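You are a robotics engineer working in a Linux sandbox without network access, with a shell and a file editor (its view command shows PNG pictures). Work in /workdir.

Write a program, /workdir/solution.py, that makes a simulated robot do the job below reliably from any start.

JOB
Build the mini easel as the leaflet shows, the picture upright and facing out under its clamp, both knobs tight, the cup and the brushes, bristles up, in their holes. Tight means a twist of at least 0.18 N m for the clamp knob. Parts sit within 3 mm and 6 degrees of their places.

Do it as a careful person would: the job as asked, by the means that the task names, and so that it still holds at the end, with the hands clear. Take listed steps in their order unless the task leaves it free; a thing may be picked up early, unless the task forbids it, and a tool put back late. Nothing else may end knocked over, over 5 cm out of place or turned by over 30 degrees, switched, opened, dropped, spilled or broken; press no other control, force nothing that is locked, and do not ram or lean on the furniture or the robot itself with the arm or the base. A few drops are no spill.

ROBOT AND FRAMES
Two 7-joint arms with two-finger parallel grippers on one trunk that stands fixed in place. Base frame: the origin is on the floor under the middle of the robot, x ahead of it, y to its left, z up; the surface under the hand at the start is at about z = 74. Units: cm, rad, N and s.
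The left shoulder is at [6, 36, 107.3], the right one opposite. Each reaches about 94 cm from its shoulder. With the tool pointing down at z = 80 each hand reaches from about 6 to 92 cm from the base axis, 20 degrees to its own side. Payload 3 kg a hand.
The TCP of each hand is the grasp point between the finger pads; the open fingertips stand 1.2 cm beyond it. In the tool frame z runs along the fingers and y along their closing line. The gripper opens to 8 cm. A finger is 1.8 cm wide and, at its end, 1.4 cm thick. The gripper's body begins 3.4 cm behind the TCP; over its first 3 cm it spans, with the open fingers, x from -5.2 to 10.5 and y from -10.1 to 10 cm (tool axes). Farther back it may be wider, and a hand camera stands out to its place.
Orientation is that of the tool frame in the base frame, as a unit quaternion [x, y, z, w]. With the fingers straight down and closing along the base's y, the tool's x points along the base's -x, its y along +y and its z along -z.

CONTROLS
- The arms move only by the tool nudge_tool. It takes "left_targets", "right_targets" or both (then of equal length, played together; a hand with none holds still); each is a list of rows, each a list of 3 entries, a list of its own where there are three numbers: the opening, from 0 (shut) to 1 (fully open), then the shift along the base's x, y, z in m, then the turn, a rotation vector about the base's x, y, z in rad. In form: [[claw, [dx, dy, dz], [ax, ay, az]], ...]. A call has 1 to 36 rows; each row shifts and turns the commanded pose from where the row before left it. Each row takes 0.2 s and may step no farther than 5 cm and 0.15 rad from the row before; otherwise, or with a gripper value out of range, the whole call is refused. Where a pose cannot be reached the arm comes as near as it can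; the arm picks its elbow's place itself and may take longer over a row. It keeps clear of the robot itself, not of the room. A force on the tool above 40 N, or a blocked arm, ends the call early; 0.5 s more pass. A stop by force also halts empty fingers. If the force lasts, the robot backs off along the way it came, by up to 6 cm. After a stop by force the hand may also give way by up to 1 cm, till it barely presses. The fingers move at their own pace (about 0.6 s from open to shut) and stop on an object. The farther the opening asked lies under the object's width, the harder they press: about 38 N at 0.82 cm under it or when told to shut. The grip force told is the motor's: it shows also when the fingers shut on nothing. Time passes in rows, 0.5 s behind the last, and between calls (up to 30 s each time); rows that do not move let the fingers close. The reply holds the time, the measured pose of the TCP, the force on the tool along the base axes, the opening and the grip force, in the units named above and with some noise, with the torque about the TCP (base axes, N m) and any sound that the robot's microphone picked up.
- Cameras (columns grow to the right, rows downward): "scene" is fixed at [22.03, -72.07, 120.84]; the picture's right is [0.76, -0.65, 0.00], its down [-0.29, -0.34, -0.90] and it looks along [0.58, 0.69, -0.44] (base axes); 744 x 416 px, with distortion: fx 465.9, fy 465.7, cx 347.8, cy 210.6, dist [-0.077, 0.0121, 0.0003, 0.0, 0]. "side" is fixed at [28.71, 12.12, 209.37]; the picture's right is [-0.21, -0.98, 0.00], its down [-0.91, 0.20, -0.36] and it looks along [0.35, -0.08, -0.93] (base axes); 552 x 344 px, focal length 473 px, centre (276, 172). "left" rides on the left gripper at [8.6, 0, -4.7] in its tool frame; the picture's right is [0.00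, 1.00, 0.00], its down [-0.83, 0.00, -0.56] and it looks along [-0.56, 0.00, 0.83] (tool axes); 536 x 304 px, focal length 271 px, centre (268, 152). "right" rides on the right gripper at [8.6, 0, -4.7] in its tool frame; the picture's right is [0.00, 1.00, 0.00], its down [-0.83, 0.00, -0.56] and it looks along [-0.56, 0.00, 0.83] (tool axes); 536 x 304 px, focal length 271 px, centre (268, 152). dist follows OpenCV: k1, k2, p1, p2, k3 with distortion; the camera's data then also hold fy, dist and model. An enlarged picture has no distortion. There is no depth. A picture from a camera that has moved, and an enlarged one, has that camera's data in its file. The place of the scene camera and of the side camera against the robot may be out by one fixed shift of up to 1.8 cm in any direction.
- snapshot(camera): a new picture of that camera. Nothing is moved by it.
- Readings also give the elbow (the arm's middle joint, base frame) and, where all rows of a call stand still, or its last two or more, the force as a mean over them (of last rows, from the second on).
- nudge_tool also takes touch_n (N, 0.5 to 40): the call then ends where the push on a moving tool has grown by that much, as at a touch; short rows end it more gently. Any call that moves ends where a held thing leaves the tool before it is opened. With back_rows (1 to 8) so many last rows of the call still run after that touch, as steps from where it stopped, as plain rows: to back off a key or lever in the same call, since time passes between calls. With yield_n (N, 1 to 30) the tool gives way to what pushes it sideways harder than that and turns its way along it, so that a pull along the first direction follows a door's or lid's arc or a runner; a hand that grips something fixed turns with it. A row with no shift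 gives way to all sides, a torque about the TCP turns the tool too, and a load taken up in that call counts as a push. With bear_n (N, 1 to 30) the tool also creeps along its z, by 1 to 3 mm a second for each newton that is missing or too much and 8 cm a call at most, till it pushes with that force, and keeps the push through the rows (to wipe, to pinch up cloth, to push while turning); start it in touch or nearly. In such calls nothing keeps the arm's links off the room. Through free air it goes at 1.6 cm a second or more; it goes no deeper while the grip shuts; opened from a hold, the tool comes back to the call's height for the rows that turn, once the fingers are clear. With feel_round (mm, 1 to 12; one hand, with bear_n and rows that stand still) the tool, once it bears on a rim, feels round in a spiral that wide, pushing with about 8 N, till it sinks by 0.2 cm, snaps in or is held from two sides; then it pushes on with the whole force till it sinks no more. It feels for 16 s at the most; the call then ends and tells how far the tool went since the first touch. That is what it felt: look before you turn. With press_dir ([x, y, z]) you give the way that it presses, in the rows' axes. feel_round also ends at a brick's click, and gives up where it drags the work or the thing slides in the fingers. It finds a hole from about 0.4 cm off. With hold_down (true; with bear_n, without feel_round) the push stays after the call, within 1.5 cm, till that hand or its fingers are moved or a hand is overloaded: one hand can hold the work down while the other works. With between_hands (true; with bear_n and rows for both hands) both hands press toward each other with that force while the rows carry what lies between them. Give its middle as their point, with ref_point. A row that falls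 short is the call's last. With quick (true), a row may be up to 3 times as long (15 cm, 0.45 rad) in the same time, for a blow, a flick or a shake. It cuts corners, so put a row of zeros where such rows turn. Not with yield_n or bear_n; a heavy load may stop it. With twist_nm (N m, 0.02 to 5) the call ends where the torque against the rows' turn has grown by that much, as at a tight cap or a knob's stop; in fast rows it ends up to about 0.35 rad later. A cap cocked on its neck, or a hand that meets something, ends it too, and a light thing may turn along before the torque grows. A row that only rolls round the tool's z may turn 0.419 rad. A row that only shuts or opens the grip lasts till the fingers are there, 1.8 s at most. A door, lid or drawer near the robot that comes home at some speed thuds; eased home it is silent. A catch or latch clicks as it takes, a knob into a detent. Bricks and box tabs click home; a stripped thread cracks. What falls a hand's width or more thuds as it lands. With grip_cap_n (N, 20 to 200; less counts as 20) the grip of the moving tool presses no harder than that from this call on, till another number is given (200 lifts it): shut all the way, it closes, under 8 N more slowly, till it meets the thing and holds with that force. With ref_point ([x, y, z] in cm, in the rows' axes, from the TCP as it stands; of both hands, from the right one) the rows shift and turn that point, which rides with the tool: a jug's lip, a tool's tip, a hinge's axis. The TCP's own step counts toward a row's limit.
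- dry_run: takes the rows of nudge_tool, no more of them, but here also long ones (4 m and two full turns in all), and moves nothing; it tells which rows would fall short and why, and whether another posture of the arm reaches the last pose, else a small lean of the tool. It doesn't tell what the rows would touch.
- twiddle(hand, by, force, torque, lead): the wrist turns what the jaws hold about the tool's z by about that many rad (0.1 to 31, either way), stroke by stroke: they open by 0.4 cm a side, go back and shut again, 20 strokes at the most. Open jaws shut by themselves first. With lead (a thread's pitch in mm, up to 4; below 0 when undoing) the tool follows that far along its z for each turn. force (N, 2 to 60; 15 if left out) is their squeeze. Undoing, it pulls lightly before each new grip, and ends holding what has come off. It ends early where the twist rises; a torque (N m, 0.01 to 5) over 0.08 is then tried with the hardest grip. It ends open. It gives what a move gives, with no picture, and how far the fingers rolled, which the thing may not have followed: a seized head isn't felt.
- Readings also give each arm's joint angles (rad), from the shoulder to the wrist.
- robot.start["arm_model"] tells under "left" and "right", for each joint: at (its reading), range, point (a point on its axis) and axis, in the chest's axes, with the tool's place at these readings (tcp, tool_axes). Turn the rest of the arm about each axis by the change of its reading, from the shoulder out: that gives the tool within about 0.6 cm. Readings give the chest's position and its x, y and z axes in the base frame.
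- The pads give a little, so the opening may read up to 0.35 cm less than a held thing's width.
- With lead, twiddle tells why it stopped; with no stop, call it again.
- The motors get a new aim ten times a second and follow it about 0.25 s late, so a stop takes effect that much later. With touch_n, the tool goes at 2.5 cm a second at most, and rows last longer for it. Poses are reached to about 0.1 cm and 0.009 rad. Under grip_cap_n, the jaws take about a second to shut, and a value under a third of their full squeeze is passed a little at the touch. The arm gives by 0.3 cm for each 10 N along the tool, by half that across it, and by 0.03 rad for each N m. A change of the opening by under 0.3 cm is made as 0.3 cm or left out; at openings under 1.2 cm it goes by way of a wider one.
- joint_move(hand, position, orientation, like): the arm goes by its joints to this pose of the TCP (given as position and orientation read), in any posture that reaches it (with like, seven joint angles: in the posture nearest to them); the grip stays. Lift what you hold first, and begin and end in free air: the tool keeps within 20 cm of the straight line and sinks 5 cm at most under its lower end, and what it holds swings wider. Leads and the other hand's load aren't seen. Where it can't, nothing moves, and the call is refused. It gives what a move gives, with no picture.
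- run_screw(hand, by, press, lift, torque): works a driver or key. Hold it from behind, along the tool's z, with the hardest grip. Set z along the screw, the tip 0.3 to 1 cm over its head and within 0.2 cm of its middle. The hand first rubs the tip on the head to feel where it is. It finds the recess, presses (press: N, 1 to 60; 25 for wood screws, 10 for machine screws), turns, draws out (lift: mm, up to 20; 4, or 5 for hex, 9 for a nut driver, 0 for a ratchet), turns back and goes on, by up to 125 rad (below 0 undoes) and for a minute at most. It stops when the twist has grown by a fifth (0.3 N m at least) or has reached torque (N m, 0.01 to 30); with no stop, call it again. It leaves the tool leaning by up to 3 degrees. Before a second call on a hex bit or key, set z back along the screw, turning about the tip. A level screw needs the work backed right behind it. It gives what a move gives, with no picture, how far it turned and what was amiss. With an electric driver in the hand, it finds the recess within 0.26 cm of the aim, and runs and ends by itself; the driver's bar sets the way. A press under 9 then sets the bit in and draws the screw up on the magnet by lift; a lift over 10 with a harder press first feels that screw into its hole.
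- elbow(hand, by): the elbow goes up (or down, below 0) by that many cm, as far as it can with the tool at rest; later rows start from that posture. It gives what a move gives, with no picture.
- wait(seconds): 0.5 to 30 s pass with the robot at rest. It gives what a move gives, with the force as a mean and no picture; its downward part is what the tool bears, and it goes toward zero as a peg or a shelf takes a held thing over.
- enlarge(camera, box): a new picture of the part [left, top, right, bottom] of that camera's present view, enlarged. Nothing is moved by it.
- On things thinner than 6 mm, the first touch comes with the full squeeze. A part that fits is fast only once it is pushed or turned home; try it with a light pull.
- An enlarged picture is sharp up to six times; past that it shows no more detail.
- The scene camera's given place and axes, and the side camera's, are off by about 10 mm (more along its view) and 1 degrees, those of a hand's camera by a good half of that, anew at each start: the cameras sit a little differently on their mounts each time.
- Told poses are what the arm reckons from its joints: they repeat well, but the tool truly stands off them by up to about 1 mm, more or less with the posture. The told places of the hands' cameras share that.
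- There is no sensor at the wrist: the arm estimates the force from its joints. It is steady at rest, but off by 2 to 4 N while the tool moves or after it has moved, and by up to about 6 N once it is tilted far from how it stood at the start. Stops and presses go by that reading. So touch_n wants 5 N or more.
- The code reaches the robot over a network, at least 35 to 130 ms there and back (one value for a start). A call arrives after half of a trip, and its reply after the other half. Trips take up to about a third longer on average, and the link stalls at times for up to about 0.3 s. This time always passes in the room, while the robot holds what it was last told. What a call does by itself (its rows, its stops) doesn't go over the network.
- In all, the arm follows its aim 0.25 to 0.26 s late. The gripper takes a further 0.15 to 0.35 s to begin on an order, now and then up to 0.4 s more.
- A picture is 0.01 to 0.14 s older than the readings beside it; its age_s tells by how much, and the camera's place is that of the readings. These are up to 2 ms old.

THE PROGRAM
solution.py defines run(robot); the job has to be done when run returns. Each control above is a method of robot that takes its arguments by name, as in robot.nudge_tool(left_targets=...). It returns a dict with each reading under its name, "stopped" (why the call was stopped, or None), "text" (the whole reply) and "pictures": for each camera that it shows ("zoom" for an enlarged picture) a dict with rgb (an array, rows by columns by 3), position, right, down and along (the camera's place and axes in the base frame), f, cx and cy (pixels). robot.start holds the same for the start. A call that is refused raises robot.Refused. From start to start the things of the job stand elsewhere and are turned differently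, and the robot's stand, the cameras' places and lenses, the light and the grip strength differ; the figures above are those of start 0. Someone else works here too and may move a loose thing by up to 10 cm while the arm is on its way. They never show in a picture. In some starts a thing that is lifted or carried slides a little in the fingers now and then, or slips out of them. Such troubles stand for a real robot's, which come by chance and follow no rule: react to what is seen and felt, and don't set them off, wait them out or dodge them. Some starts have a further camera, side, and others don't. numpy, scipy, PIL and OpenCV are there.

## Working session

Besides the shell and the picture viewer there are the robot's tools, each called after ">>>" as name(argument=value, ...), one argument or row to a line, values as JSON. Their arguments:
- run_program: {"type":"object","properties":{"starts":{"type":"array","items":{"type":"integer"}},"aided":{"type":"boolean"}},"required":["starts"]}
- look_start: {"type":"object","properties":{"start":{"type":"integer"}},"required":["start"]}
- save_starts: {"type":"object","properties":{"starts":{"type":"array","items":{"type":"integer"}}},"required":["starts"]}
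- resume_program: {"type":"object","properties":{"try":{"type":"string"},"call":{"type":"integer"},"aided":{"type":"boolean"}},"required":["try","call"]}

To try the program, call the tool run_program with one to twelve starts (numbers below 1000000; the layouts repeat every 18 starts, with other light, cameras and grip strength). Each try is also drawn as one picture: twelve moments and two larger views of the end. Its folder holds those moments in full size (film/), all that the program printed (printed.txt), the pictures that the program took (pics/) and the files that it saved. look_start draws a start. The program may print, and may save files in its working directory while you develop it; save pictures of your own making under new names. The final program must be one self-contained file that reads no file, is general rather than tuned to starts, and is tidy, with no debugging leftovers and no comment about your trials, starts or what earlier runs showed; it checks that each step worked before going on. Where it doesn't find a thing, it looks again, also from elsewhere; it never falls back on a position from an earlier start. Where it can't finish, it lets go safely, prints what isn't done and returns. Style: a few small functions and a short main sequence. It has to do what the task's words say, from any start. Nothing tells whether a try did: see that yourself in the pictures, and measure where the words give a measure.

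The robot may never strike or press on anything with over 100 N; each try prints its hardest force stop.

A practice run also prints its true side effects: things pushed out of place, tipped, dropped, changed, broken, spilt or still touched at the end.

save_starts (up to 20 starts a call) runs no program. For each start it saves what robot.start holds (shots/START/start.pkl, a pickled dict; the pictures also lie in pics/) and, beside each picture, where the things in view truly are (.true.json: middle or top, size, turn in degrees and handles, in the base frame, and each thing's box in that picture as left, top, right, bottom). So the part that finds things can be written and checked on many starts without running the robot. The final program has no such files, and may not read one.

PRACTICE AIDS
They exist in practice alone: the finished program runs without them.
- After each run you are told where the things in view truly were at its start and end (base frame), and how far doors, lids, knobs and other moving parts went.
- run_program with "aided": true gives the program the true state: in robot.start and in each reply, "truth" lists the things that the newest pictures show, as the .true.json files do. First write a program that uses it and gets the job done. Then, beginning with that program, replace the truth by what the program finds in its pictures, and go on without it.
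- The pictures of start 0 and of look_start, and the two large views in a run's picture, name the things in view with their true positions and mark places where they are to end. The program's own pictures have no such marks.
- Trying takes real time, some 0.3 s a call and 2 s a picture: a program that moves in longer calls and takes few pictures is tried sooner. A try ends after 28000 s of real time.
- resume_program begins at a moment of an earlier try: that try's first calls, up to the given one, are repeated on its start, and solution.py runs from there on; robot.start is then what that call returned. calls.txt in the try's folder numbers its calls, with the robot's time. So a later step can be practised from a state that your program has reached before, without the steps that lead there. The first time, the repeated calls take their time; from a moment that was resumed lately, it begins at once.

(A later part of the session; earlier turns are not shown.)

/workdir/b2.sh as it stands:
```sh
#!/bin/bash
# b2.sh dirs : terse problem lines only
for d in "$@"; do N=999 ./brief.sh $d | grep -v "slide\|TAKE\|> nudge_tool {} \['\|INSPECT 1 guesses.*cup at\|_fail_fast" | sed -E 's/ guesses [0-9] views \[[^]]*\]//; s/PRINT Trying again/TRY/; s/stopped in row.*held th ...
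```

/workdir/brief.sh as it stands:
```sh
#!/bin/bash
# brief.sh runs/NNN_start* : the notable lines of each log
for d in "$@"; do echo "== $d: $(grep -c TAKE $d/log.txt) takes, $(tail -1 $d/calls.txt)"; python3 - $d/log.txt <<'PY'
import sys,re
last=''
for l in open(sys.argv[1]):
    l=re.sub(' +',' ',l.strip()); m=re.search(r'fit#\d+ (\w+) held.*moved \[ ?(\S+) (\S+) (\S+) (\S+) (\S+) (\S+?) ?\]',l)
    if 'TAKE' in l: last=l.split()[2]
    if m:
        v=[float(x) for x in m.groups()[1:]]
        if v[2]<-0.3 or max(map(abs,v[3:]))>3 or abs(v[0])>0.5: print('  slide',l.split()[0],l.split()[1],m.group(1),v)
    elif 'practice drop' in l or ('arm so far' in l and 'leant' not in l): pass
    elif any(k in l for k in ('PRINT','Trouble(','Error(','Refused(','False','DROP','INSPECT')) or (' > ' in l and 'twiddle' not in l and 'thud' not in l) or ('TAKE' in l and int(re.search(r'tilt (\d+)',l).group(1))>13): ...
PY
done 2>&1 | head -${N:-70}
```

>>> run_program(
  starts=[111,112,113,114,115,116,117,118,119,120,121,122],
  aided=true,
)

```text
start 111: the program ran to its end; ended at 1574 s after 808 calls; force stops 0; side effects: none; picture: runs/061_start111/film.png
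truly, at the start (base frame, cm): easel base middle [62.2, -11.7, 76.7], turned 16.0 degrees; easel post middle [66.1, 27.4, 85.7], turned -88.0 degrees; spacer block middle [39.3, 19.2, 75.1], turned -116.0 degrees; stubby brush middle [66.4, 16.9, 81.1], turned -88.0 degrees; easel post middle [66.3, 21.9, 85.7], turned -88.0 degrees; spacer block middle [44.0, 8.9, 75.1], turned 153.0 degrees; stubby brush middle [66.6, 12.4, 81.1], turned -88.0 degrees; canvas ledge middle [44.3, 34.8, 74.9], turned -96.0 degrees; posy canvas middle [68.6, -36.6, 80.1], turned -94.0 degrees; canvas clamp middle [57.0, -34.7, 74.8], turned -93.0 degrees; top rail middle [40.2, -33.8, 74.6], turned 71.0 degrees; dipping cup middle [44.4, -0.2, 76.4], turned -89.0 degrees; clamp knob middle [82.1, -4.8, 74.9], turned 96.0 degrees; clamp knob middle [49.7, 10.1, 74.9], turned 83.0 degrees; parts holder middle [66.3, 19.9, 75.5], turned -88.0 degrees; canvas holder middle [68.6, -36.6, 75.3], turned -94.0 degrees
truly, at the end (base frame, cm): easel base middle [58.0, -8.1, 76.7], turned -90.0 degrees; easel post middle [62.8, -14.1, 86.8], turned -1.0 degrees; spacer block middle [61.6, -2.1, 80.2], turned -180.0 degrees; stubby brush middle [52.1, -0.2, 82.1], turned -180.0 degrees; easel post middle [62.8, -2.1, 86.8], turned 179.0 degrees; spacer block middle [61.7, -14.1, 80.2], turned 90.0 degrees; stubby brush middle [52.1, -4.6, 82.1], turned -60.0 degrees; canvas ledge middle [61.0, -8.1, 82.4], turned -90.0 degrees; posy canvas middle [61.4, -8.2, 88.2], turned -90.0 degrees; canvas clamp middle [63.2, -8.1, 93.8], turned -90.0 degrees; top rail middle [64.7, -8.2, 96.6], turned 90.0 degrees; dipping cup middle [52.1, -14.3, 77.8], turned -89.0 degrees; clamp knob middle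 [64.8, -14.1, 98.2], turned -101.0 degrees; clamp knob middle [64.8, -2.1, 98.2], turned 36.0 degrees

start 112: the program ran to its end; ended at 1669 s after 845 calls; force stops 0; side effects: none; picture: runs/061_start112/film.png
truly, at the start (base frame, cm): easel base middle [66.8, 2.5, 76.7], turned 103.0 degrees; easel post middle [71.4, 32.6, 85.7], turned -121.0 degrees; spacer block middle [45.3, 7.3, 75.1], turned 28.0 degrees; stubby brush middle [66.0, 23.5, 81.1], turned -121.0 degrees; easel post middle [68.6, 27.8, 85.7], turned -121.0 degrees; spacer block middle [55.5, 28.5, 75.1], turned 43.0 degrees; stubby brush middle [63.7, 19.7, 81.1], turned -121.0 degrees; canvas ledge middle [47.0, 39.5, 74.9], turned 153.0 degrees; posy canvas middle [65.8, -28.1, 80.1], turned -92.0 degrees; canvas clamp middle [50.6, -27.6, 74.8], turned -5.0 degrees; top rail middle [38.7, -8.8, 74.6], turned 83.0 degrees; dipping cup middle [49.3, 17.5, 76.4], turned -116.0 degrees; clamp knob middle [51.9, -10.3, 74.9], turned 95.0 degrees; clamp knob middle [43.5, 25.4, 74.9], turned -54.0 degrees; canvas holder middle [65.8, -28.1, 75.3], turned -92.0 degrees; parts holder middle [67.6, 26.1, 75.5], turned -121.0 degrees
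truly, at the end (base frame, cm): easel base middle [58.2, -3.8, 76.7], turned -89.0 degrees; easel post middle [63.1, -9.8, 86.8], turned 0.0 degrees; spacer block middle [61.9, -9.8, 80.2], turned -89.0 degrees; stubby brush middle [52.1, 4.1, 82.1], turned 151.0 degrees; easel post middle [62.9, 2.2, 86.8], turned -179.0 degrees; spacer block middle [61.7, 2.2, 80.2], turned 91.0 degrees; stubby brush middle [52.2, -0.5, 82.1], turned -149.0 degrees; canvas ledge middle [61.2, -3.8, 82.4], turned -89.0 degrees; posy canvas middle [61.6, -3.8, 88.2], turned -89.0 degrees; canvas clamp middle [63.5, -3.8, 93.8], turned -89.0 degrees; top rail middle [64.9, -3.7, 96.6], turned 91.0 degrees; dipping cup middle [52.4, -10.1, 77.8], turned -140.0 degrees; clamp knob middle [65.2, -9.7, 98.2], turned 44.0 degrees; clamp knob middle [65.0, 2.3, 98.2], turned -174.0 degrees

start 113: the program ran to its end; ended at 2360 s after 1312 calls; force stops 1, the hardest at 40 N; side effects: none; picture: runs/061_start113/film.png
truly, at the start (base frame, cm): easel base middle [68.0, 18.3, 76.7], turned -178.0 degrees; easel post middle [78.0, 48.2, 85.7], turned -85.0 degrees; spacer block middle [50.3, 17.5, 75.1], turned -108.0 degrees; stubby brush middle [78.9, 37.7, 81.1], turned -85.0 degrees; easel post middle [78.5, 42.7, 85.7], turned -85.0 degrees; spacer block middle [43.7, 36.8, 75.1], turned -141.0 degrees; stubby brush middle [79.3, 33.2, 81.1], turned -85.0 degrees; canvas ledge middle [58.3, 40.4, 74.9], turned 77.0 degrees; posy canvas middle [70.9, -14.9, 80.1], turned -90.0 degrees; canvas clamp middle [61.6, -13.0, 74.8], turned -90.0 degrees; top rail middle [51.1, -22.3, 74.6], turned 99.0 degrees; dipping cup middle [72.1, 4.9, 76.4], turned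 64.0 degrees; clamp knob middle [60.0, 4.5, 74.9], turned 83.0 degrees; clamp knob middle [45.5, 29.5, 74.9], turned -157.0 degrees; canvas holder middle [70.9, -14.9, 75.3], turned -90.0 degrees; easel leaflet middle [89.5, -20.5, 87.3], turned -93.0 degrees
truly, at the end (base frame, cm): easel base middle [54.1, 13.9, 76.7], turned -90.0 degrees; easel post middle [58.8, 7.9, 86.8], turned 0.0 degrees; spacer block middle [57.6, 7.9, 80.2], turned -90.0 degrees; stubby brush middle [48.1, 21.8, 82.1], turned -179.0 degrees; easel post middle [58.8, 19.9, 86.8], turned 179.0 degrees; spacer block middle [57.6, 19.9, 80.2], turned -179.0 degrees; stubby brush middle [48.1, 17.4, 82.1], turned -30.0 degrees; canvas ledge middle [57.0, 13.9, 82.4], turned -90.0 degrees; posy canvas middle [57.4, 13.8, 88.2], turned -90.0 degrees; canvas clamp middle [59.2, 13.9, 93.8], turned -90.0 degrees; top rail middle [60.7, 13.9, 96.6], turned 90.0 degrees; dipping cup middle [48.1, 7.6, 77.8], turned -142.0 degrees; clamp knob middle [60.9, 7.9, 98.2], turned 88.0 degrees; clamp knob middle [60.8, 19.9, 98.2], turned -176.0 degrees

start 114: the program ran to its end; ended at 1480 s after 743 calls; force stops 0; side effects: none; picture: runs/061_start114/film.png
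truly, at the start (base frame, cm): easel base middle [61.4, 14.6, 76.7], turned -92.0 degrees; easel post middle [69.5, 50.0, 85.7], turned -67.0 degrees; spacer block middle [75.4, 20.4, 75.1], turned -121.0 degrees; stubby brush middle [73.6, 40.4, 81.1], turned -67.0 degrees; easel post middle [71.6, 45.0, 85.7], turned -67.0 degrees; spacer block middle [45.5, 11.7, 75.1], turned -107.0 degrees; stubby brush middle [75.4, 36.2, 81.1], turned -67.0 degrees; canvas ledge middle [45.9, 52.2, 74.9], turned 88.0 degrees; posy canvas middle [67.8, -17.3, 80.1], turned -118.0 degrees; canvas clamp middle [56.9, -15.3, 74.8], turned -90.0 degrees; top rail middle [42.5, -15.8, 74.6], turned 129.0 degrees; dipping cup middle [45.7, -1.1, 76.4], turned 132.0 degrees; clamp knob middle [42.7, 40.1, 74.9], turned -64.0 degrees; clamp knob middle [59.1, 34.1, 74.9], turned -73.0 degrees; canvas holder middle [67.8, -17.3, 75.3], turned -118.0 degrees; parts holder middle [72.4, 43.1, 75.5], turned -67.0 degrees
truly, at the end (base frame, cm): easel base middle [54.1, 14.0, 76.7], turned -89.0 degrees; easel post middle [58.9, 8.0, 86.8], turned 0.0 degrees; spacer block middle [57.6, 20.0, 80.2], turned -89.0 degrees; stubby brush middle [48.0, 21.9, 82.1], turned -179.0 degrees; easel post middle [58.8, 20.0, 86.8], turned 180.0 degrees; spacer block middle [57.8, 8.0, 80.2], turned -180.0 degrees; stubby brush middle [48.1, 17.4, 82.1], turned -59.0 degrees; canvas ledge middle [57.1, 14.0, 82.4], turned -89.0 degrees; posy canvas middle [57.5, 14.0, 88.2], turned -89.0 degrees; canvas clamp middle [59.3, 14.0, 93.8], turned -89.0 degrees; top rail middle [60.8, 14.0, 96.6], turned 91.0 degrees; dipping cup middle [48.1, 7.7, 77.8], turned 103.0 degrees; clamp knob middle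 [60.8, 20.0, 98.2], turned -105.0 degrees; clamp knob middle [61.0, 8.1, 98.2], turned -137.0 degrees

start 115: the program ran to its end; ended at 2003 s after 1067 calls; force stops 0; side effects: none; picture: runs/061_start115/film.png
truly, at the start (base frame, cm): easel base middle [75.0, -2.8, 76.7], turned 179.0 degrees; easel post middle [79.3, 28.0, 85.7], turned -66.0 degrees; spacer block middle [50.8, 15.0, 75.1], turned 35.0 degrees; stubby brush middle [83.5, 18.4, 81.1], turned -66.0 degrees; easel post middle [81.5, 23.0, 85.7], turned -66.0 degrees; spacer block middle [44.3, 6.9, 75.1], turned -131.0 degrees; stubby brush middle [85.3, 14.3, 81.1], turned -66.0 degrees; canvas ledge middle [62.7, 24.5, 74.9], turned -107.0 degrees; posy canvas middle [75.4, -30.5, 80.1], turned -90.0 degrees; canvas clamp middle [61.8, -30.0, 74.8], turned -76.0 degrees; top rail middle [52.6, -22.7, 74.6], turned 91.0 degrees; dipping cup middle [51.7, -9.2, 76.4], turned 71.0 degrees; clamp knob middle [54.9, 28.6, 74.9], turned -91.0 degrees; clamp knob middle [54.5, 0.3, 74.9], turned 68.0 degrees; canvas holder middle [75.4, -30.5, 75.3], turned -90.0 degrees; parts holder middle [82.3, 21.2, 75.5], turned -66.0 degrees
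truly, at the end (base frame, cm): easel base middle [57.9, -0.1, 76.7], turned -90.0 degrees; easel post middle [62.6, -6.1, 86.8], turned -1.0 degrees; spacer block middle [61.5, 5.9, 80.2], turned 89.0 degrees; stubby brush middle [52.0, 8.0, 82.1], turned -31.0 degrees; easel post middle [62.7, 5.9, 86.8], turned 179.0 degrees; spacer block middle [61.4, -6.1, 80.2], turned 90.0 degrees; stubby brush middle [51.9, 3.5, 82.1], turned -1.0 degrees; canvas ledge middle [60.9, -0.1, 82.4], turned -90.0 degrees; posy canvas middle [61.3, 0.0, 88.2], turned -90.0 degrees; canvas clamp middle [63.1, -0.1, 93.8], turned -90.0 degrees; top rail middle [64.5, -0.2, 96.6], turned 90.0 degrees; dipping cup middle [51.8, -6.2, 77.8], turned 43.0 degrees; clamp knob middle [64.8, 5.9, 98.2], turned 148.0 degrees; clamp knob middle [64.7, -6.1, 98.2], turned 77.0 degrees

start 116: the program ran to its end; ended at 1461 s after 713 calls; force stops 0; side effects: none; picture: runs/061_start116/film.png
truly, at the start (base frame, cm): easel base middle [64.3, -7.6, 76.7], turned -21.0 degrees; easel post middle [73.6, 23.7, 85.7], turned -61.0 degrees; spacer block middle [38.5, 5.7, 75.1], turned 176.0 degrees; stubby brush middle [78.6, 14.4, 81.1], turned -61.0 degrees; easel post middle [76.2, 18.8, 85.7], turned -61.0 degrees; spacer block middle [48.3, -7.9, 75.1], turned 99.0 degrees; stubby brush middle [80.8, 10.5, 81.1], turned -61.0 degrees; canvas ledge middle [56.7, 16.9, 74.9], turned 136.0 degrees; posy canvas middle [67.5, -33.1, 80.1], turned -99.0 degrees; canvas clamp middle [57.7, -32.6, 74.8], turned 90.0 degrees; top rail middle [44.1, -33.2, 74.6], turned -131.0 degrees; dipping cup middle [39.3, -6.2, 76.4], turned 100.0 degrees; clamp knob middle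 [53.1, 31.6, 74.9], turned 68.0 degrees; clamp knob middle [43.0, -16.7, 74.9], turned -144.0 degrees; parts holder middle [77.2, 17.1, 75.5], turned -61.0 degrees; canvas holder middle [67.5, -33.1, 75.3], turned -99.0 degrees
truly, at the end (base frame, cm): easel base middle [58.0, -3.9, 76.7], turned -91.0 degrees; easel post middle [62.7, -9.9, 86.8], turned -1.0 degrees; spacer block middle [61.6, 2.1, 80.2], turned -91.0 degrees; stubby brush middle [52.1, 4.2, 82.1], turned -62.0 degrees; easel post middle [62.8, 2.1, 86.8], turned 179.0 degrees; spacer block middle [61.5, -9.9, 80.2], turned 89.0 degrees; stubby brush middle [52.1, -0.3, 82.1], turned 29.0 degrees; canvas ledge middle [61.0, -3.9, 82.4], turned -91.0 degrees; posy canvas middle [61.4, -3.8, 88.2], turned -91.0 degrees; canvas clamp middle [63.2, -3.9, 93.8], turned -91.0 degrees; top rail middle [64.7, -4.0, 96.6], turned -91.0 degrees; dipping cup middle [51.9, -10.0, 77.8], turned 160.0 degrees; clamp knob middle [64.9, 2.0, 98.2], turned -68.0 degrees; clamp knob middle [64.8, -9.9, 98.2], turned -173.0 degrees

start 117: the program ran to its end; ended at 2558 s after 1402 calls; force stops 0; side effects: none; picture: runs/061_start117/film.png
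truly, at the start (base frame, cm): easel base middle [71.2, 6.8, 76.7], turned -179.0 degrees; easel post middle [80.9, 35.5, 85.7], turned -86.0 degrees; spacer block middle [44.2, 4.0, 75.1], turned 66.0 degrees; stubby brush middle [81.6, 25.0, 81.1], turned -86.0 degrees; easel post middle [81.3, 30.0, 85.7], turned -86.0 degrees; spacer block middle [65.8, 37.6, 75.1], turned 62.0 degrees; stubby brush middle [81.9, 20.5, 81.1], turned -86.0 degrees; canvas ledge middle [48.4, 37.5, 74.9], turned 56.0 degrees; posy canvas middle [73.1, -19.3, 80.1], turned -115.0 degrees; canvas clamp middle [55.6, -18.5, 74.8], turned -87.0 degrees; top rail middle [47.2, -9.9, 74.6], turned -101.0 degrees; dipping cup middle [69.3, 26.2, 76.4], turned -147.0 degrees; clamp knob middle [48.7, 14.6, 74.9], turned 60.0 degrees; clamp knob middle [57.1, -5.8, 74.9], turned -25.0 degrees; canvas holder middle [73.1, -19.3, 75.3], turned -115.0 degrees; parts holder middle [81.4, 28.0, 75.5], turned -86.0 degrees
truly, at the end (base frame, cm): easel base middle [50.1, 13.9, 76.7], turned -90.0 degrees; easel post middle [54.9, 7.9, 86.8], turned 0.0 degrees; spacer block middle [53.7, 7.9, 80.2], turned 0.0 degrees; stubby brush middle [44.1, 21.9, 82.1], turned -180.0 degrees; easel post middle [54.9, 19.9, 86.8], turned 180.0 degrees; spacer block middle [53.7, 19.9, 80.2], turned 90.0 degrees; stubby brush middle [44.1, 17.4, 82.1], turned -1.0 degrees; canvas ledge middle [53.1, 13.9, 82.4], turned -90.0 degrees; posy canvas middle [53.5, 13.8, 88.2], turned -90.0 degrees; canvas clamp middle [55.4, 13.9, 93.8], turned -90.0 degrees; top rail middle [56.9, 13.9, 96.6], turned -90.0 degrees; dipping cup middle [44.2, 7.7, 77.8], turned 0.0 degrees; clamp knob middle [57.0, 19.9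, 98.2], turned 41.0 degrees; clamp knob middle [57.0, 7.9, 98.2], turned -31.0 degrees

start 118: the program ran to its end; ended at 2593 s after 1392 calls; force stops 0; side effects: none; picture: runs/061_start118/film.png
truly, at the start (base frame, cm): easel base middle [79.8, -2.5, 76.7], turned -179.0 degrees; easel post middle [79.1, 26.0, 85.7], turned -75.0 degrees; spacer block middle [55.8, 18.3, 75.1], turned -73.0 degrees; stubby brush middle [81.8, 15.8, 81.1], turned -75.0 degrees; easel post middle [80.5, 20.6, 85.7], turned -75.0 degrees; spacer block middle [54.3, 25.2, 75.1], turned 64.0 degrees; stubby brush middle [82.9, 11.5, 81.1], turned -75.0 degrees; canvas ledge middle [63.7, 5.5, 74.9], turned -100.0 degrees; posy canvas middle [75.1, -23.9, 80.1], turned -114.0 degrees; canvas clamp middle [55.0, -45.0, 74.8], turned -108.0 degrees; top rail middle [54.5, -10.3, 74.6], turned 80.0 degrees; dipping cup middle [47.3, -7.2, 76.4], turned 91.0 degrees; clamp knob middle [41.9, 8.9, 74.9], turned 49.0 degrees; clamp knob middle [63.4, -12.7, 74.9], turned -137.0 degrees; canvas holder middle [75.1, -23.9, 75.3], turned -114.0 degrees; parts holder middle [81.0, 18.7, 75.5], turned -75.0 degrees
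truly, at the end (base frame, cm): easel base middle [58.1, 3.9, 76.7], turned -91.0 degrees; easel post middle [62.9, -2.1, 86.8], turned -1.0 degrees; spacer block middle [61.7, -2.1, 80.2], turned -1.0 degrees; stubby brush middle [52.3, 12.0, 82.1], turned -61.0 degrees; easel post middle [63.0, 9.9, 86.8], turned 179.0 degrees; spacer block middle [61.8, 9.9, 80.2], turned -1.0 degrees; stubby brush middle [52.2, 7.6, 82.1], turned 29.0 degrees; canvas ledge middle [61.1, 3.9, 82.4], turned -91.0 degrees; posy canvas middle [61.6, 3.7, 88.2], turned -91.0 degrees; canvas clamp middle [63.5, 3.8, 93.8], turned -91.0 degrees; top rail middle [64.9, 3.8, 96.6], turned 89.0 degrees; dipping cup middle [52.1, -2.2, 77.8], turned 125.0 degrees; clamp knob middle [65.2, 9.8, 98.2], turned -31.0 degrees; clamp knob middle [65.0, -2.1, 98.2], turned -150.0 degrees

start 119: the program ran to its end; ended at 1659 s after 857 calls; force stops 0; side effects: none; picture: runs/061_start119/film.png
truly, at the start (base frame, cm): easel base middle [66.9, 3.4, 76.7], turned 25.0 degrees; easel post middle [77.7, 39.2, 85.7], turned -109.0 degrees; spacer block middle [43.3, 16.9, 75.1], turned 176.0 degrees; stubby brush middle [74.2, 29.2, 81.1], turned -109.0 degrees; easel post middle [75.9, 34.0, 85.7], turned -109.0 degrees; spacer block middle [43.6, 24.0, 75.1], turned -56.0 degrees; stubby brush middle [72.7, 25.0, 81.1], turned -109.0 degrees; canvas ledge middle [51.5, 32.6, 74.9], turned -90.0 degrees; posy canvas middle [65.8, -22.7, 80.1], turned -85.0 degrees; canvas clamp middle [57.3, -24.0, 74.8], turned -87.0 degrees; top rail middle [41.2, -15.4, 74.6], turned -105.0 degrees; dipping cup middle [73.8, -15.1, 76.4], turned 85.0 degrees; clamp knob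 middle [39.3, 11.0, 74.9], turned 36.0 degrees; clamp knob middle [49.9, -3.5, 74.9], turned -153.0 degrees; canvas holder middle [65.8, -22.7, 75.3], turned -85.0 degrees; parts holder middle [75.2, 32.1, 75.5], turned -109.0 degrees
truly, at the end (base frame, cm): easel base middle [58.1, 3.9, 76.7], turned -90.0 degrees; easel post middle [62.8, -2.1, 86.8], turned 179.0 degrees; spacer block middle [61.7, -2.1, 80.2], turned 180.0 degrees; stubby brush middle [52.1, 11.9, 82.1], turned 139.0 degrees; easel post middle [62.8, 9.9, 86.8], turned 179.0 degrees; spacer block middle [61.6, 9.9, 80.2], turned -90.0 degrees; stubby brush middle [52.1, 7.3, 82.1], turned -30.0 degrees; canvas ledge middle [61.0, 3.9, 82.4], turned -90.0 degrees; posy canvas middle [61.4, 3.9, 88.2], turned -90.0 degrees; canvas clamp middle [63.2, 3.9, 93.8], turned -90.0 degrees; top rail middle [64.6, 3.9, 96.7], turned -90.0 degrees; dipping cup middle [52.0, -2.3, 77.8], turned -5.0 degrees; clamp knob middle [64.8, 9.9, 98.2], turned -69.0 degrees; clamp knob middle [64.8, -2.0, 98.2], turned -139.0 degrees

start 120: the program ran to its end; ended at 1372 s after 699 calls; force stops 0; side effects: none; picture: runs/061_start120/film.png
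truly, at the start (base frame, cm): easel base middle [58.2, -3.7, 76.7], turned 37.0 degrees; easel post middle [65.0, 29.0, 85.7], turned -58.0 degrees; spacer block middle [29.3, -3.3, 75.1], turned 151.0 degrees; stubby brush middle [70.5, 20.1, 81.1], turned -58.0 degrees; easel post middle [67.9, 24.3, 85.7], turned -58.0 degrees; spacer block middle [39.1, 17.0, 75.1], turned 129.0 degrees; stubby brush middle [72.8, 16.2, 81.1], turned -58.0 degrees; canvas ledge middle [43.9, 38.0, 74.9], turned 29.0 degrees; posy canvas middle [56.8, -25.7, 80.1], turned -116.0 degrees; canvas clamp middle [34.0, -31.2, 74.8], turned -96.0 degrees; top rail middle [44.1, -39.3, 74.6], turned -92.0 degrees; dipping cup middle [33.5, -15.3, 76.4], turned 62.0 degrees; clamp knob middle [35.5, -7.8, 74.9], turned 157.0 degrees; clamp knob middle [40.4, 6.4, 74.9], turned -85.0 degrees; canvas holder middle [56.8, -25.7, 75.3], turned -116.0 degrees; parts holder middle [68.9, 22.6, 75.5], turned -58.0 degrees
truly, at the end (base frame, cm): easel base middle [58.0, -4.0, 76.7], turned -90.0 degrees; easel post middle [62.8, -10.0, 86.8], turned -1.0 degrees; spacer block middle [61.6, -10.0, 80.2], turned 90.0 degrees; stubby brush middle [51.9, 4.0, 82.1], turned -60.0 degrees; easel post middle [62.7, 2.0, 86.8], turned -180.0 degrees; spacer block middle [61.5, 2.0, 80.2], turned 91.0 degrees; stubby brush middle [52.0, -0.6, 82.1], turned 0.0 degrees; canvas ledge middle [60.9, -4.0, 82.4], turned -90.0 degrees; posy canvas middle [61.3, -4.0, 88.2], turned -90.0 degrees; canvas clamp middle [63.2, -4.0, 93.8], turned -90.0 degrees; top rail middle [64.6, -4.0, 96.6], turned -90.0 degrees; dipping cup middle [52.0, -10.2, 77.8], turned 122.0 degrees; clamp knob middle [64.8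, -10.0, 98.2], turned 115.0 degrees; clamp knob middle [64.8, 2.0, 98.2], turned -174.0 degrees

start 121: the program ran to its end; ended at 1439 s after 715 calls; force stops 0; side effects: none; picture: runs/061_start121/film.png
truly, at the start (base frame, cm): easel base middle [73.4, 7.3, 76.7], turned 82.0 degrees; easel post middle [75.6, 41.9, 85.7], turned -81.0 degrees; spacer block middle [58.9, 23.2, 75.1], turned -31.0 degrees; stubby brush middle [77.2, 31.5, 81.1], turned -81.0 degrees; easel post middle [76.4, 36.5, 85.7], turned -81.0 degrees; spacer block middle [47.4, 29.2, 75.1], turned 4.0 degrees; stubby brush middle [77.9, 27.1, 81.1], turned -81.0 degrees; canvas ledge middle [57.1, 40.5, 74.9], turned 24.0 degrees; posy canvas middle [75.5, -13.3, 80.1], turned -75.0 degrees; canvas clamp middle [64.2, -20.7, 74.8], turned -91.0 degrees; top rail middle [51.4, -29.4, 74.6], turned 72.0 degrees; dipping cup middle [46.3, 5.5, 76.4], turned 168.0 degrees; clamp knob middle [66.1, 24.5, 74.9], turned 170.0 degrees; clamp knob middle [44.9, -10.1, 74.9], turned 81.0 degrees; parts holder middle [76.7, 34.5, 75.5], turned -81.0 degrees; canvas holder middle [75.5, -13.3, 75.3], turned -75.0 degrees
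truly, at the end (base frame, cm): easel base middle [58.2, 4.2, 76.7], turned -90.0 degrees; easel post middle [62.9, -1.9, 86.8], turned -1.0 degrees; spacer block middle [61.8, -1.8, 80.2], turned 89.0 degrees; stubby brush middle [52.3, 12.1, 82.1], turned 180.0 degrees; easel post middle [62.9, 10.1, 86.8], turned 178.0 degrees; spacer block middle [61.8, 10.2, 80.2], turned 0.0 degrees; stubby brush middle [52.2, 7.7, 82.1], turned -30.0 degrees; canvas ledge middle [61.2, 4.2, 82.4], turned -90.0 degrees; posy canvas middle [61.5, 4.1, 88.2], turned -90.0 degrees; canvas clamp middle [63.3, 4.1, 93.8], turned -90.0 degrees; top rail middle [64.8, 4.1, 96.6], turned 90.0 degrees; dipping cup middle [52.2, -2.1, 77.8], turned 136.0 degrees; clamp knob middle [65.0, 10.1, 98.2], turned 75.0 degrees; clamp knob middle [64.9, -1.9, 98.2], turned 113.0 degrees

start 122: the program ran to its end; ended at 2200 s after 1285 calls; force stops 0; side effects: none; picture: runs/061_start122/film.png
truly, at the start (base frame, cm): easel base middle [77.1, 6.2, 76.7], turned -136.0 degrees; easel post middle [78.1, 39.6, 85.7], turned -104.0 degrees; spacer block middle [49.4, 17.5, 75.1], turned 13.0 degrees; stubby brush middle [75.5, 29.5, 81.1], turned -104.0 degrees; easel post middle [76.7, 34.3, 85.7], turned -104.0 degrees; spacer block middle [48.9, 40.4, 75.1], turned -58.0 degrees; stubby brush middle [74.4, 25.1, 81.1], turned -104.0 degrees; canvas ledge middle [64.6, 31.7, 74.9], turned 95.0 degrees; posy canvas middle [82.1, -18.6, 80.1], turned -105.0 degrees; canvas clamp middle [72.4, -24.6, 74.8], turned -90.0 degrees; top rail middle [61.8, -30.3, 74.6], turned -110.0 degrees; dipping cup middle [49.8, -1.0, 76.4], turned 63.0 degrees; clamp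 knob middle [54.9, 13.0, 74.9], turned 145.0 degrees; clamp knob middle [60.4, 2.5, 74.9], turned -166.0 degrees; parts holder middle [76.2, 32.4, 75.5], turned -104.0 degrees; canvas holder middle [82.1, -18.6, 75.3], turned -105.0 degrees
truly, at the end (base frame, cm): easel base middle [58.1, -4.1, 76.7], turned -90.0 degrees; easel post middle [62.8, -10.1, 86.8], turned 179.0 degrees; spacer block middle [61.7, -10.1, 80.2], turned -90.0 degrees; stubby brush middle [52.1, 3.9, 82.1], turned -180.0 degrees; easel post middle [62.8, 1.9, 86.8], turned -2.0 degrees; spacer block middle [61.6, 1.9, 80.2], turned -90.0 degrees; stubby brush middle [52.1, -0.5, 82.1], turned -60.0 degrees; canvas ledge middle [61.0, -4.1, 82.4], turned -90.0 degrees; posy canvas middle [61.4, -4.1, 88.2], turned -90.0 degrees; canvas clamp middle [63.2, -4.1, 93.8], turned -90.0 degrees; top rail middle [64.7, -4.1, 96.6], turned -90.0 degrees; dipping cup middle [52.2, -10.3, 77.8], turned 93.0 degrees; clamp knob middle [64.8, 1.9, 98.2], turned 78.0 degrees; clamp knob middle [64.8, -10.1, 98.2], turned 83.0 degrees
```

```bash
cd /workdir; T=14 ./b2.sh runs/061_*; grep -c "SLID?" runs/061_*/log.txt | tr '\n' ' '; grep -h "SLID?\|UNWIND\|SHOVE" runs/061_*/log.txt | cut -c1-140
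```

```text
== runs/061_start111: 16 takes, 808 1574.4 s wait
  [140] TRY: the base is not where it was expected.
  [225] INSPECT 1 -> base at [61.5 -6.1 76.9] tilt 0 [([61.5, -6.0, 76.7], 0)]
== runs/061_start112: 17 takes, 845 1669.1 s wait
  [634] TRY: the fingers missed the cup.
  [719] INSPECT 14 -> cup at [43.5 24.6 76.4] tilt 0 [([43.4, 24.6, 76.4], 0)]
== runs/061_start113: 22 takes, 1312 2359.9 s wait
  [365] > nudge_tool {} slip
  [365] TRY: the right hand did not arrive: slip
  [453] INSPECT 16 -> spacer at [ 63.3 -39.2 75.1] tilt 0 [([63.3, -39.2, 75.1], 0)]
  [631] INSPECT 1 -> canvas none [([70.8, -14.8, 80.1], 0)]
  [655] INSPECT 1 -> canvas at [ 70.8 -14.7 80.1] tilt 0 [([70.8, -14.8, 80.1], 0)]
  [744] > nudge_tool {} stopped in row 1 (left hand): the force on the tool passed its limit at 40 N (the readings are from after the []
  [745] TRY: the left hand did not arrive: slip
  [839] INSPECT 1 -> rail at [ 51.1 -22.3 74.6] tilt 0 [([51.1, -22.3, 74.6], 0)]
  [1103] INSPECT 18 -> cup at [ 48.5 -38.6 76. ] tilt 90 [([48.5, -38.6, 76.0], 90)]
  [1202] INSPECT 8 -> cup at [56.1 -8.4 76.4] tilt 0 [([56.1, -8.4, 76.4], 0)]
== runs/061_start114: 16 takes, 743 1480.2 s wait
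== runs/061_start115: 20 takes, 1067 2003.2 s wait
  [159] > nudge_tool {} slip
  [159] TRY: the right hand did not arrive: slip
  [244] INSPECT 1 -> base at [74.9 -2.7 76.9] tilt 0 [([75.0, -2.7, 76.7], 0)]
  [345] INSPECT 1 -> base at [75. -2.2 76.9] tilt 0 [([75.0, -2.3, 76.7], 0)]
  [596] TRY: the fingers missed the ledge.
  [684] INSPECT 30 -> ledge at [68.9 19.2 74.9] tilt 0 [([69.0, 19.3, 74.9], 0)]
== runs/061_start116: 15 takes, 713 1461.3 s wait
== runs/061_start117: 22 takes, 1402 2557.6 s wait
  [344] TRY: the fingers missed the spacer.
  [432] INSPECT 15 -> spacer at [ 64.6 -34.9 75.1] tilt 0 [([64.6, -34.9, 75.1], 0)]
  [447] TRY: the right hand did not arrive: slip
  [535] INSPECT 13 -> spacer at [ 60.7 -43. 75.1] tilt 0 [([60.7, -42.9, 75.1], 0)]
  [857] > nudge_tool {} slip
  [857] TRY: the left hand did not arrive: slip
  [945] INSPECT 30 -> cup at [60.7 41.3 76. ] tilt 91 [([60.7, 41.4, 76.0], 90)]
  [1042] INSPECT 1 -> cup none [([53.0, -11.8, 76.4], 0)]
  [1066] INSPECT 4 -> cup at [ 53. -11.8 76.4] tilt 0 [([53.0, -11.8, 76.4], 0)]
  [1169] INSPECT 21 -> cup at [ 58.9 -28.3 76. ] tilt 91 [([58.9, -28.3, 76.0], 90)]
  [1268] INSPECT 1 -> cup none [([53.4, -8.8, 76.4], 0)]
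  [1292] INSPECT 16 -> cup at [53.4 -8.8 76.4] tilt 0 [([53.4, -8.8, 76.4], 0)]
== runs/061_start118: 22 takes, 1392 2592.7 s wait
  [145] > nudge_tool {} slip
  [145] TRY: the right hand did not arrive: slip
  [230] INSPECT 10 -> cup at [ 47.9 -17.2 76.4] tilt 0 [([48.0, -17.3, 76.4], 0)]
  [473] TRY: the left hand did not arrive: slip
  [561] INSPECT 1 -> ledge at [70. 40.1 74.9] tilt 0 [([70.0, 40.1, 74.9], 0)]
  [672] TRY: the post is not where it was expected.
  [766] INSPECT 1 -> clamp at [ 54.9 -45. 74.8] tilt 0 [([55.0, -45.0, 74.8], 0)]
  [879] INSPECT 1 -> clamp at [ 54.9 -44.9 74.8] tilt 0 [([55.0, -44.9, 74.8], 0)]
  [992] INSPECT 1 -> clamp at [ 54.9 -44.8 74.8] tilt 0 [([54.9, -44.8, 74.8], 0)]
  [1105] INSPECT 1 -> clamp at [ 54.9 -44.8 74.8] tilt 0 [([55.0, -44.8, 74.8], 0)]
== runs/061_start119: 16 takes, 857 1659.2 s wait
  [482] > nudge_tool {} slip
  [482] TRY: the left hand did not arrive: slip
  [570] INSPECT 1 -> rail at [ 41.2 -15.4 74.6] tilt 0 [([41.2, -15.4, 74.6], 0)]
== runs/061_start120: 14 takes, 699 1372.4 s wait
== runs/061_start121: 15 takes, 715 1439.0 s wait
== runs/061_start122: 22 takes, 1285 2200.3 s wait
  [284] TRY: the left hand did not arrive: slip
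  [369] INSPECT 30 -> post at [64.2 13.4 75.6] tilt 86 [([64.2, 13.6, 75.6], 86)]
  [441] > nudge_tool {} slip
  [526] INSPECT 30 -> post at [59.1 6.2 76.6] tilt 82 [([59.1, 6.4, 76.7], 82)]
  [872] THREADED False
runs/061_start111/log.txt:0 runs/061_start112/log.txt:1 runs/061_start113/log.txt:0 runs/061_start114/log.txt:0 runs/061_start115/log.txt:0 runs/061_start116/log.txt:0 runs/061_start117/log.txt:1 runs/061_start118/log.txt:1 runs/061_start119/log.txt:1 runs/061_start120/log.txt:0 runs/061_start121/log.txt:0 runs/061_start122/log.txt:1 [779]   SLID? brush
[716]   SLID? rail
[584]   SLID? ledge
[794]   SLID? brush
[685]   SLID? ledge
```

```bash
cd /workdir && awk -F'[][]' '$2>=700 && $2<=760' runs/061_start113/log.txt | cut -c1-260; sed -n 738,748p runs/061_start113/calls.txt; ls runs/061_start113/z07*; echo; awk -F'[][]' '$2>=640 && $2<=1110' runs/061_start118/log.txt | grep -v "bring\|found" | cut -c1-190 | head -50
```

```text
[703]   fit#58 clamp  1.00/94 0.75/61 moved [-0.06  0.04  0.06  0.   -0.   -0.19] at [ 61.65 -12.97  74.06]
[707]   width 5.08 F [ 2.9 -1.4 -1.6]
[711]   fit#59 clamp held 0.99/76 0.21/-11 0.18/-15 0.07/-34 0.01/-42 0.01/-50 moved [-0.02 -0.01  0.07 -0.01  0.16 -0.05] at [ 53.54 -12.95  88.08]
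[715]   fit#60 base  0.00/-0 0.00/-0 moved [ 0.  0. -0.  0. -0.  0.] at [54.01 13.84 74.03]
[716]   fit#61 post  0.94/79 moved [-0.   -0.   -0.   -0.14  0.    0.18] at [56.74 19.87 75.77]
[717]   fit#62 post  0.83/42 moved [-0.   -0.01 -0.   -0.4   0.11  0.09] at [56.82  7.83 75.79]
[717]   tips [-6.14  0.27 22.8 ] [ 5.89  0.19 22.82]
[721]   fit#63 clamp held 0.96/36 0.10/-12 0.18/-8 0.10/-14 0.09/-16 0.02/-24 moved [-0.    0.   -0.01 -0.   -0.09 -0.  ] at [60.2  14.   99.87]
[722]   fit#64 base  0.00/-0 0.00/-0 moved [ 0.  0. -0.  0. -0.  0.] at [54.01 13.84 74.03]
[723]   fit#65 post  0.00/-0 0.00/-0 moved [ 0. -0.  0.  0. -0.  0.] at [56.74 19.87 75.77]
[725]   bring  [0.02 0.03 0.   0.03 0.06 0.09] F [ 0.9 -2.1  0.2]
[727]   bring  [-0.    0.03  0.02 -0.13  0.06  0.09] F [ 1.  -1.1  0.7]
[729]   bring  [-0.05 -0.03  0.38 -0.05  0.3   0.11] F [2.  0.7 5.9]
[735]   fit#66 clamp  0.90/127 moved [-0.02 -0.03 -0.21 -0.54  0.4   0.16] at [59.09 14.   92.94]
[735]   SEATED clamp True
[736]    TRUE clamp [59.3, 14.0, 93.8] yaw -90.0 tilt 11 [92.5, 95.1]
[736] SAVED s8_736
[736] TAKE rail left merit 0.87 from [ 51.05 -22.37] tilt 0 to [60.34 13.88 95.98] tilt 10 tool z [ 0.  0. -1.] [-0.17 -0.   -0.98]
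[741]   fit#67 rail  0.91/79 moved [ 0.01  0.02 -0.01 -0.    0.   -0.11] at [ 51.08 -22.38  73.99]
[744]    > nudge_tool {} stopped in row 1 (left hand): the force on the tool passed its limit at 40 N (the readings are from after the  []
[745]    > nudge_tool {} stopped in row 2 (left hand): the held thing left the tool; the commanded pose is now the measured one []
[745] PRINT Trying again: the left hand did not arrive: stopped in row 2 (left hand): the held thing left the tool; the commanded pose is now the measured one.
[745] SAVED c745
[745]   clear [('rail', 2.32), (None, 2.66)] [ 51.01 -22.34  75.89]
738 1179.8 s elbow
739 1184.6 s nudge_tool
740 1185.7 s wait
741 1185.8 s enlarge
742 1187.6 s nudge_tool
743 1191.5 s nudge_tool
744 1192.7 s nudge_tool
745 1193.5 s nudge_tool
746 1193.5 s enlarge
747 1194.6 s wait
748 1196.4 s nudge_tool
runs/061_start113/z0735_clamp.jpg
runs/061_start113/z0745_trouble.jpg

[640]   fit#59 post  0.00/-0 0.00/-0 moved [ 0.  0.  0. -0. -0.  0.] at [60.67  9.97 75.65]
[652]   fit#60 canvas  0.95/101 moved [ 0.07  0.06 -0.15 -0.13 -0.38  0.01] at [60.35  3.86 82.7 ]
[652]   SEATED canvas True
[653]    TRUE canvas [61.4, 3.9, 88.2] yaw -89.0 tilt 11 [82.6, 93.7]
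[653] SAVED s7_653
[653] TAKE clamp right merit 0.74 from [ 54.93 -44.97] tilt 0 to [62.91  4.   92.88] tilt 10 tool z [ 0.  0. -1.] [-0.17 -0.   -0.98]
[658]   fit#61 clamp  0.98/86 0.77/60 moved [ 0.14 -0.01  0.04  0.   -0.   -0.04] at [ 54.88 -45.09  74.04]
[662]   width 5.05 F [ 1.4  0.6 -0.5]
[666]   fit#62 clamp held 0.98/71 0.24/-7 0.30/0 0.19/-14 0.04/-37 0.07/-35 moved [ 0.05 -0.01  0.05  0.05  0.23  0.  ] at [ 54.83 -45.12  80.04]
[670]   fit#63 base  0.00/-0 0.00/-0 moved [ 0. -0.  0. -0. -0. -0.] at [57.97  3.95 73.93]
[671]   fit#64 post  0.85/67 moved [ 0.01 -0.    0.   -0.13 -0.6  -0.02] at [60.66  9.96 75.65]
[672]   fit#65 post  0.00/-0 0.00/-0 moved [ 0.  0.  0. -0. -0. -0.] at [60.8  -2.03 75.67]
[672] PRINT Trying again: the post is not where it was expected.
[672] SAVED c672
[672]   clear [(None, 6.24), ('clamp', 5.05)] [ 52.7    3.91 105.05]
[766] INSPECT 1 guesses 6 views [ 54.91 -45.09  74.91] -> clamp at [ 54.9 -45.   74.8] tilt 0 [([55.0, -45.0, 74.8], 0)] fits 0.60/434 0.55/357
[766] SAVED s7_766
[766] TAKE clamp right merit 0.74 from [ 54.94 -44.98] tilt 0 to [62.94  4.02 92.88] tilt 10 tool z [ 0.  0. -1.] [-0.17 -0.   -0.98]
[771]   fit#66 clamp  1.00/90 0.78/61 moved [ 0.06 -0.04  0.03  0.   -0.   -0.01] at [ 54.88 -45.02  74.03]
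[775]   width 5.05 F [ 0.7  0.4 -1. ]
[779]   fit#67 clamp held 1.00/73 0.24/-7 0.30/-0 0.20/-14 0.09/-30 0.07/-35 moved [ 0.06 -0.03  0.05  0.04  0.12 -0.13] at [ 54.87 -45.02  80.04]
[783]   fit#68 base  0.00/-0 0.00/-0 moved [ 0. -0.  0. -0.  0.  0.] at [58.    3.98 73.93]
[784]   fit#69 post  0.84/65 moved [-0.    0.    0.    0.17  0.06  0.08] at [60.71  9.99 75.65]
[785]   fit#70 post  0.00/-0 0.00/-0 moved [ 0. -0.  0.  0. -0.  0.] at [60.81 -2.01 75.67]
[785] PRINT Trying again: the post is not where it was expected.
[785] SAVED c785
[785]   clear [(None, 6.24), ('clamp', 5.05)] [ 52.81   4.04 105.05]
[879] INSPECT 1 guesses 6 views [ 54.98 -44.96  74.89] -> clamp at [ 54.9 -44.9  74.8] tilt 0 [([55.0, -44.9, 74.8], 0)] fits 0.61/448 0.56/380
[879] SAVED s7_879
[879] TAKE clamp right merit 0.74 from [ 54.94 -44.86] tilt 0 to [62.93  4.02 92.88] tilt 10 tool z [ 0.  0. -1.] [-0.17 -0.   -0.98]
[884]   fit#71 clamp  1.00/88 0.78/61 moved [ 0.06 -0.02  0.02 -0.   -0.   -0.02] at [ 54.91 -44.91  74.02]
[888]   width 5.05 F [ 0.6  0.7 -0.6]
[892]   fit#72 clamp held 1.00/73 0.24/-7 0.31/1 0.19/-15 0.05/-36 0.08/-34 moved [ 0.1  -0.02  0.06  0.03  0.23  0.03] at [ 54.84 -44.89  80.11]
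[896]   fit#73 base  0.00/-0 0.00/-0 moved [ 0.  0.  0.  0. -0. -0.] at [57.99  3.98 73.93]
[897]   fit#74 post  0.85/67 moved [ 0.   -0.    0.   -0.13  0.03  0.1 ] at [60.7   9.99 75.65]
[898]   fit#75 post  0.00/-0 0.00/-0 moved [-0.  0.  0. -0.  0. -0.] at [60.81 -2.   75.67]
[898] PRINT Trying again: the post is not where it was expected.
[898] SAVED c898
[898]   clear [(None, 6.24), ('clamp', 5.02)] [ 52.78   4.22 105.1 ]
[992] INSPECT 1 guesses 6 views [ 54.93 -44.93  75.85] -> clamp at [ 54.9 -44.8  74.8] tilt 0 [([54.9, -44.8, 74.8], 0)] fits 0.61/447 0.56/372
[992] SAVED s7_992
[992] TAKE clamp right merit 0.74 from [ 54.88 -44.78] tilt 0 to [62.91  4.09 92.88] tilt 10 tool z [ 0.  0. -1.] [-0.17 -0.   -0.98]
[997]   fit#76 clamp  1.00/88 0.77/59 moved [ 0.08  0.    0.02  0.   -0.    0.03] at [ 54.86 -44.86  74.02]
[1001]   width 5.05 F [ 1.3 -0.2  0.1]
[1005]   fit#77 clamp held 1.00/73 0.25/-6 0.29/-1 0.19/-15 0.09/-31 0.07/-35 moved [ 0.06 -0.03  0.04  0.02  0.17 -0.1 ] at [ 54.87 -44.9   80.1 ]
[1009]   fit#78 base  0.00/-0 0.00/-0 moved [-0.  0. -0. -0.  0.  0.] at [57.97  4.04 73.93]
[1010]   fit#79 post  0.86/68 moved [-0.    0.    0.    0.05  0.15  0.07] at [60.67 10.05 75.65]
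[1011]   fit#80 post  0.00/-0 0.00/-0 moved [ 0.  0.  0.  0. -0. -0.] at [60.79 -1.94 75.67]
[1011] PRINT Trying again: the post is not where it was expected.
[1011] SAVED c1011
```

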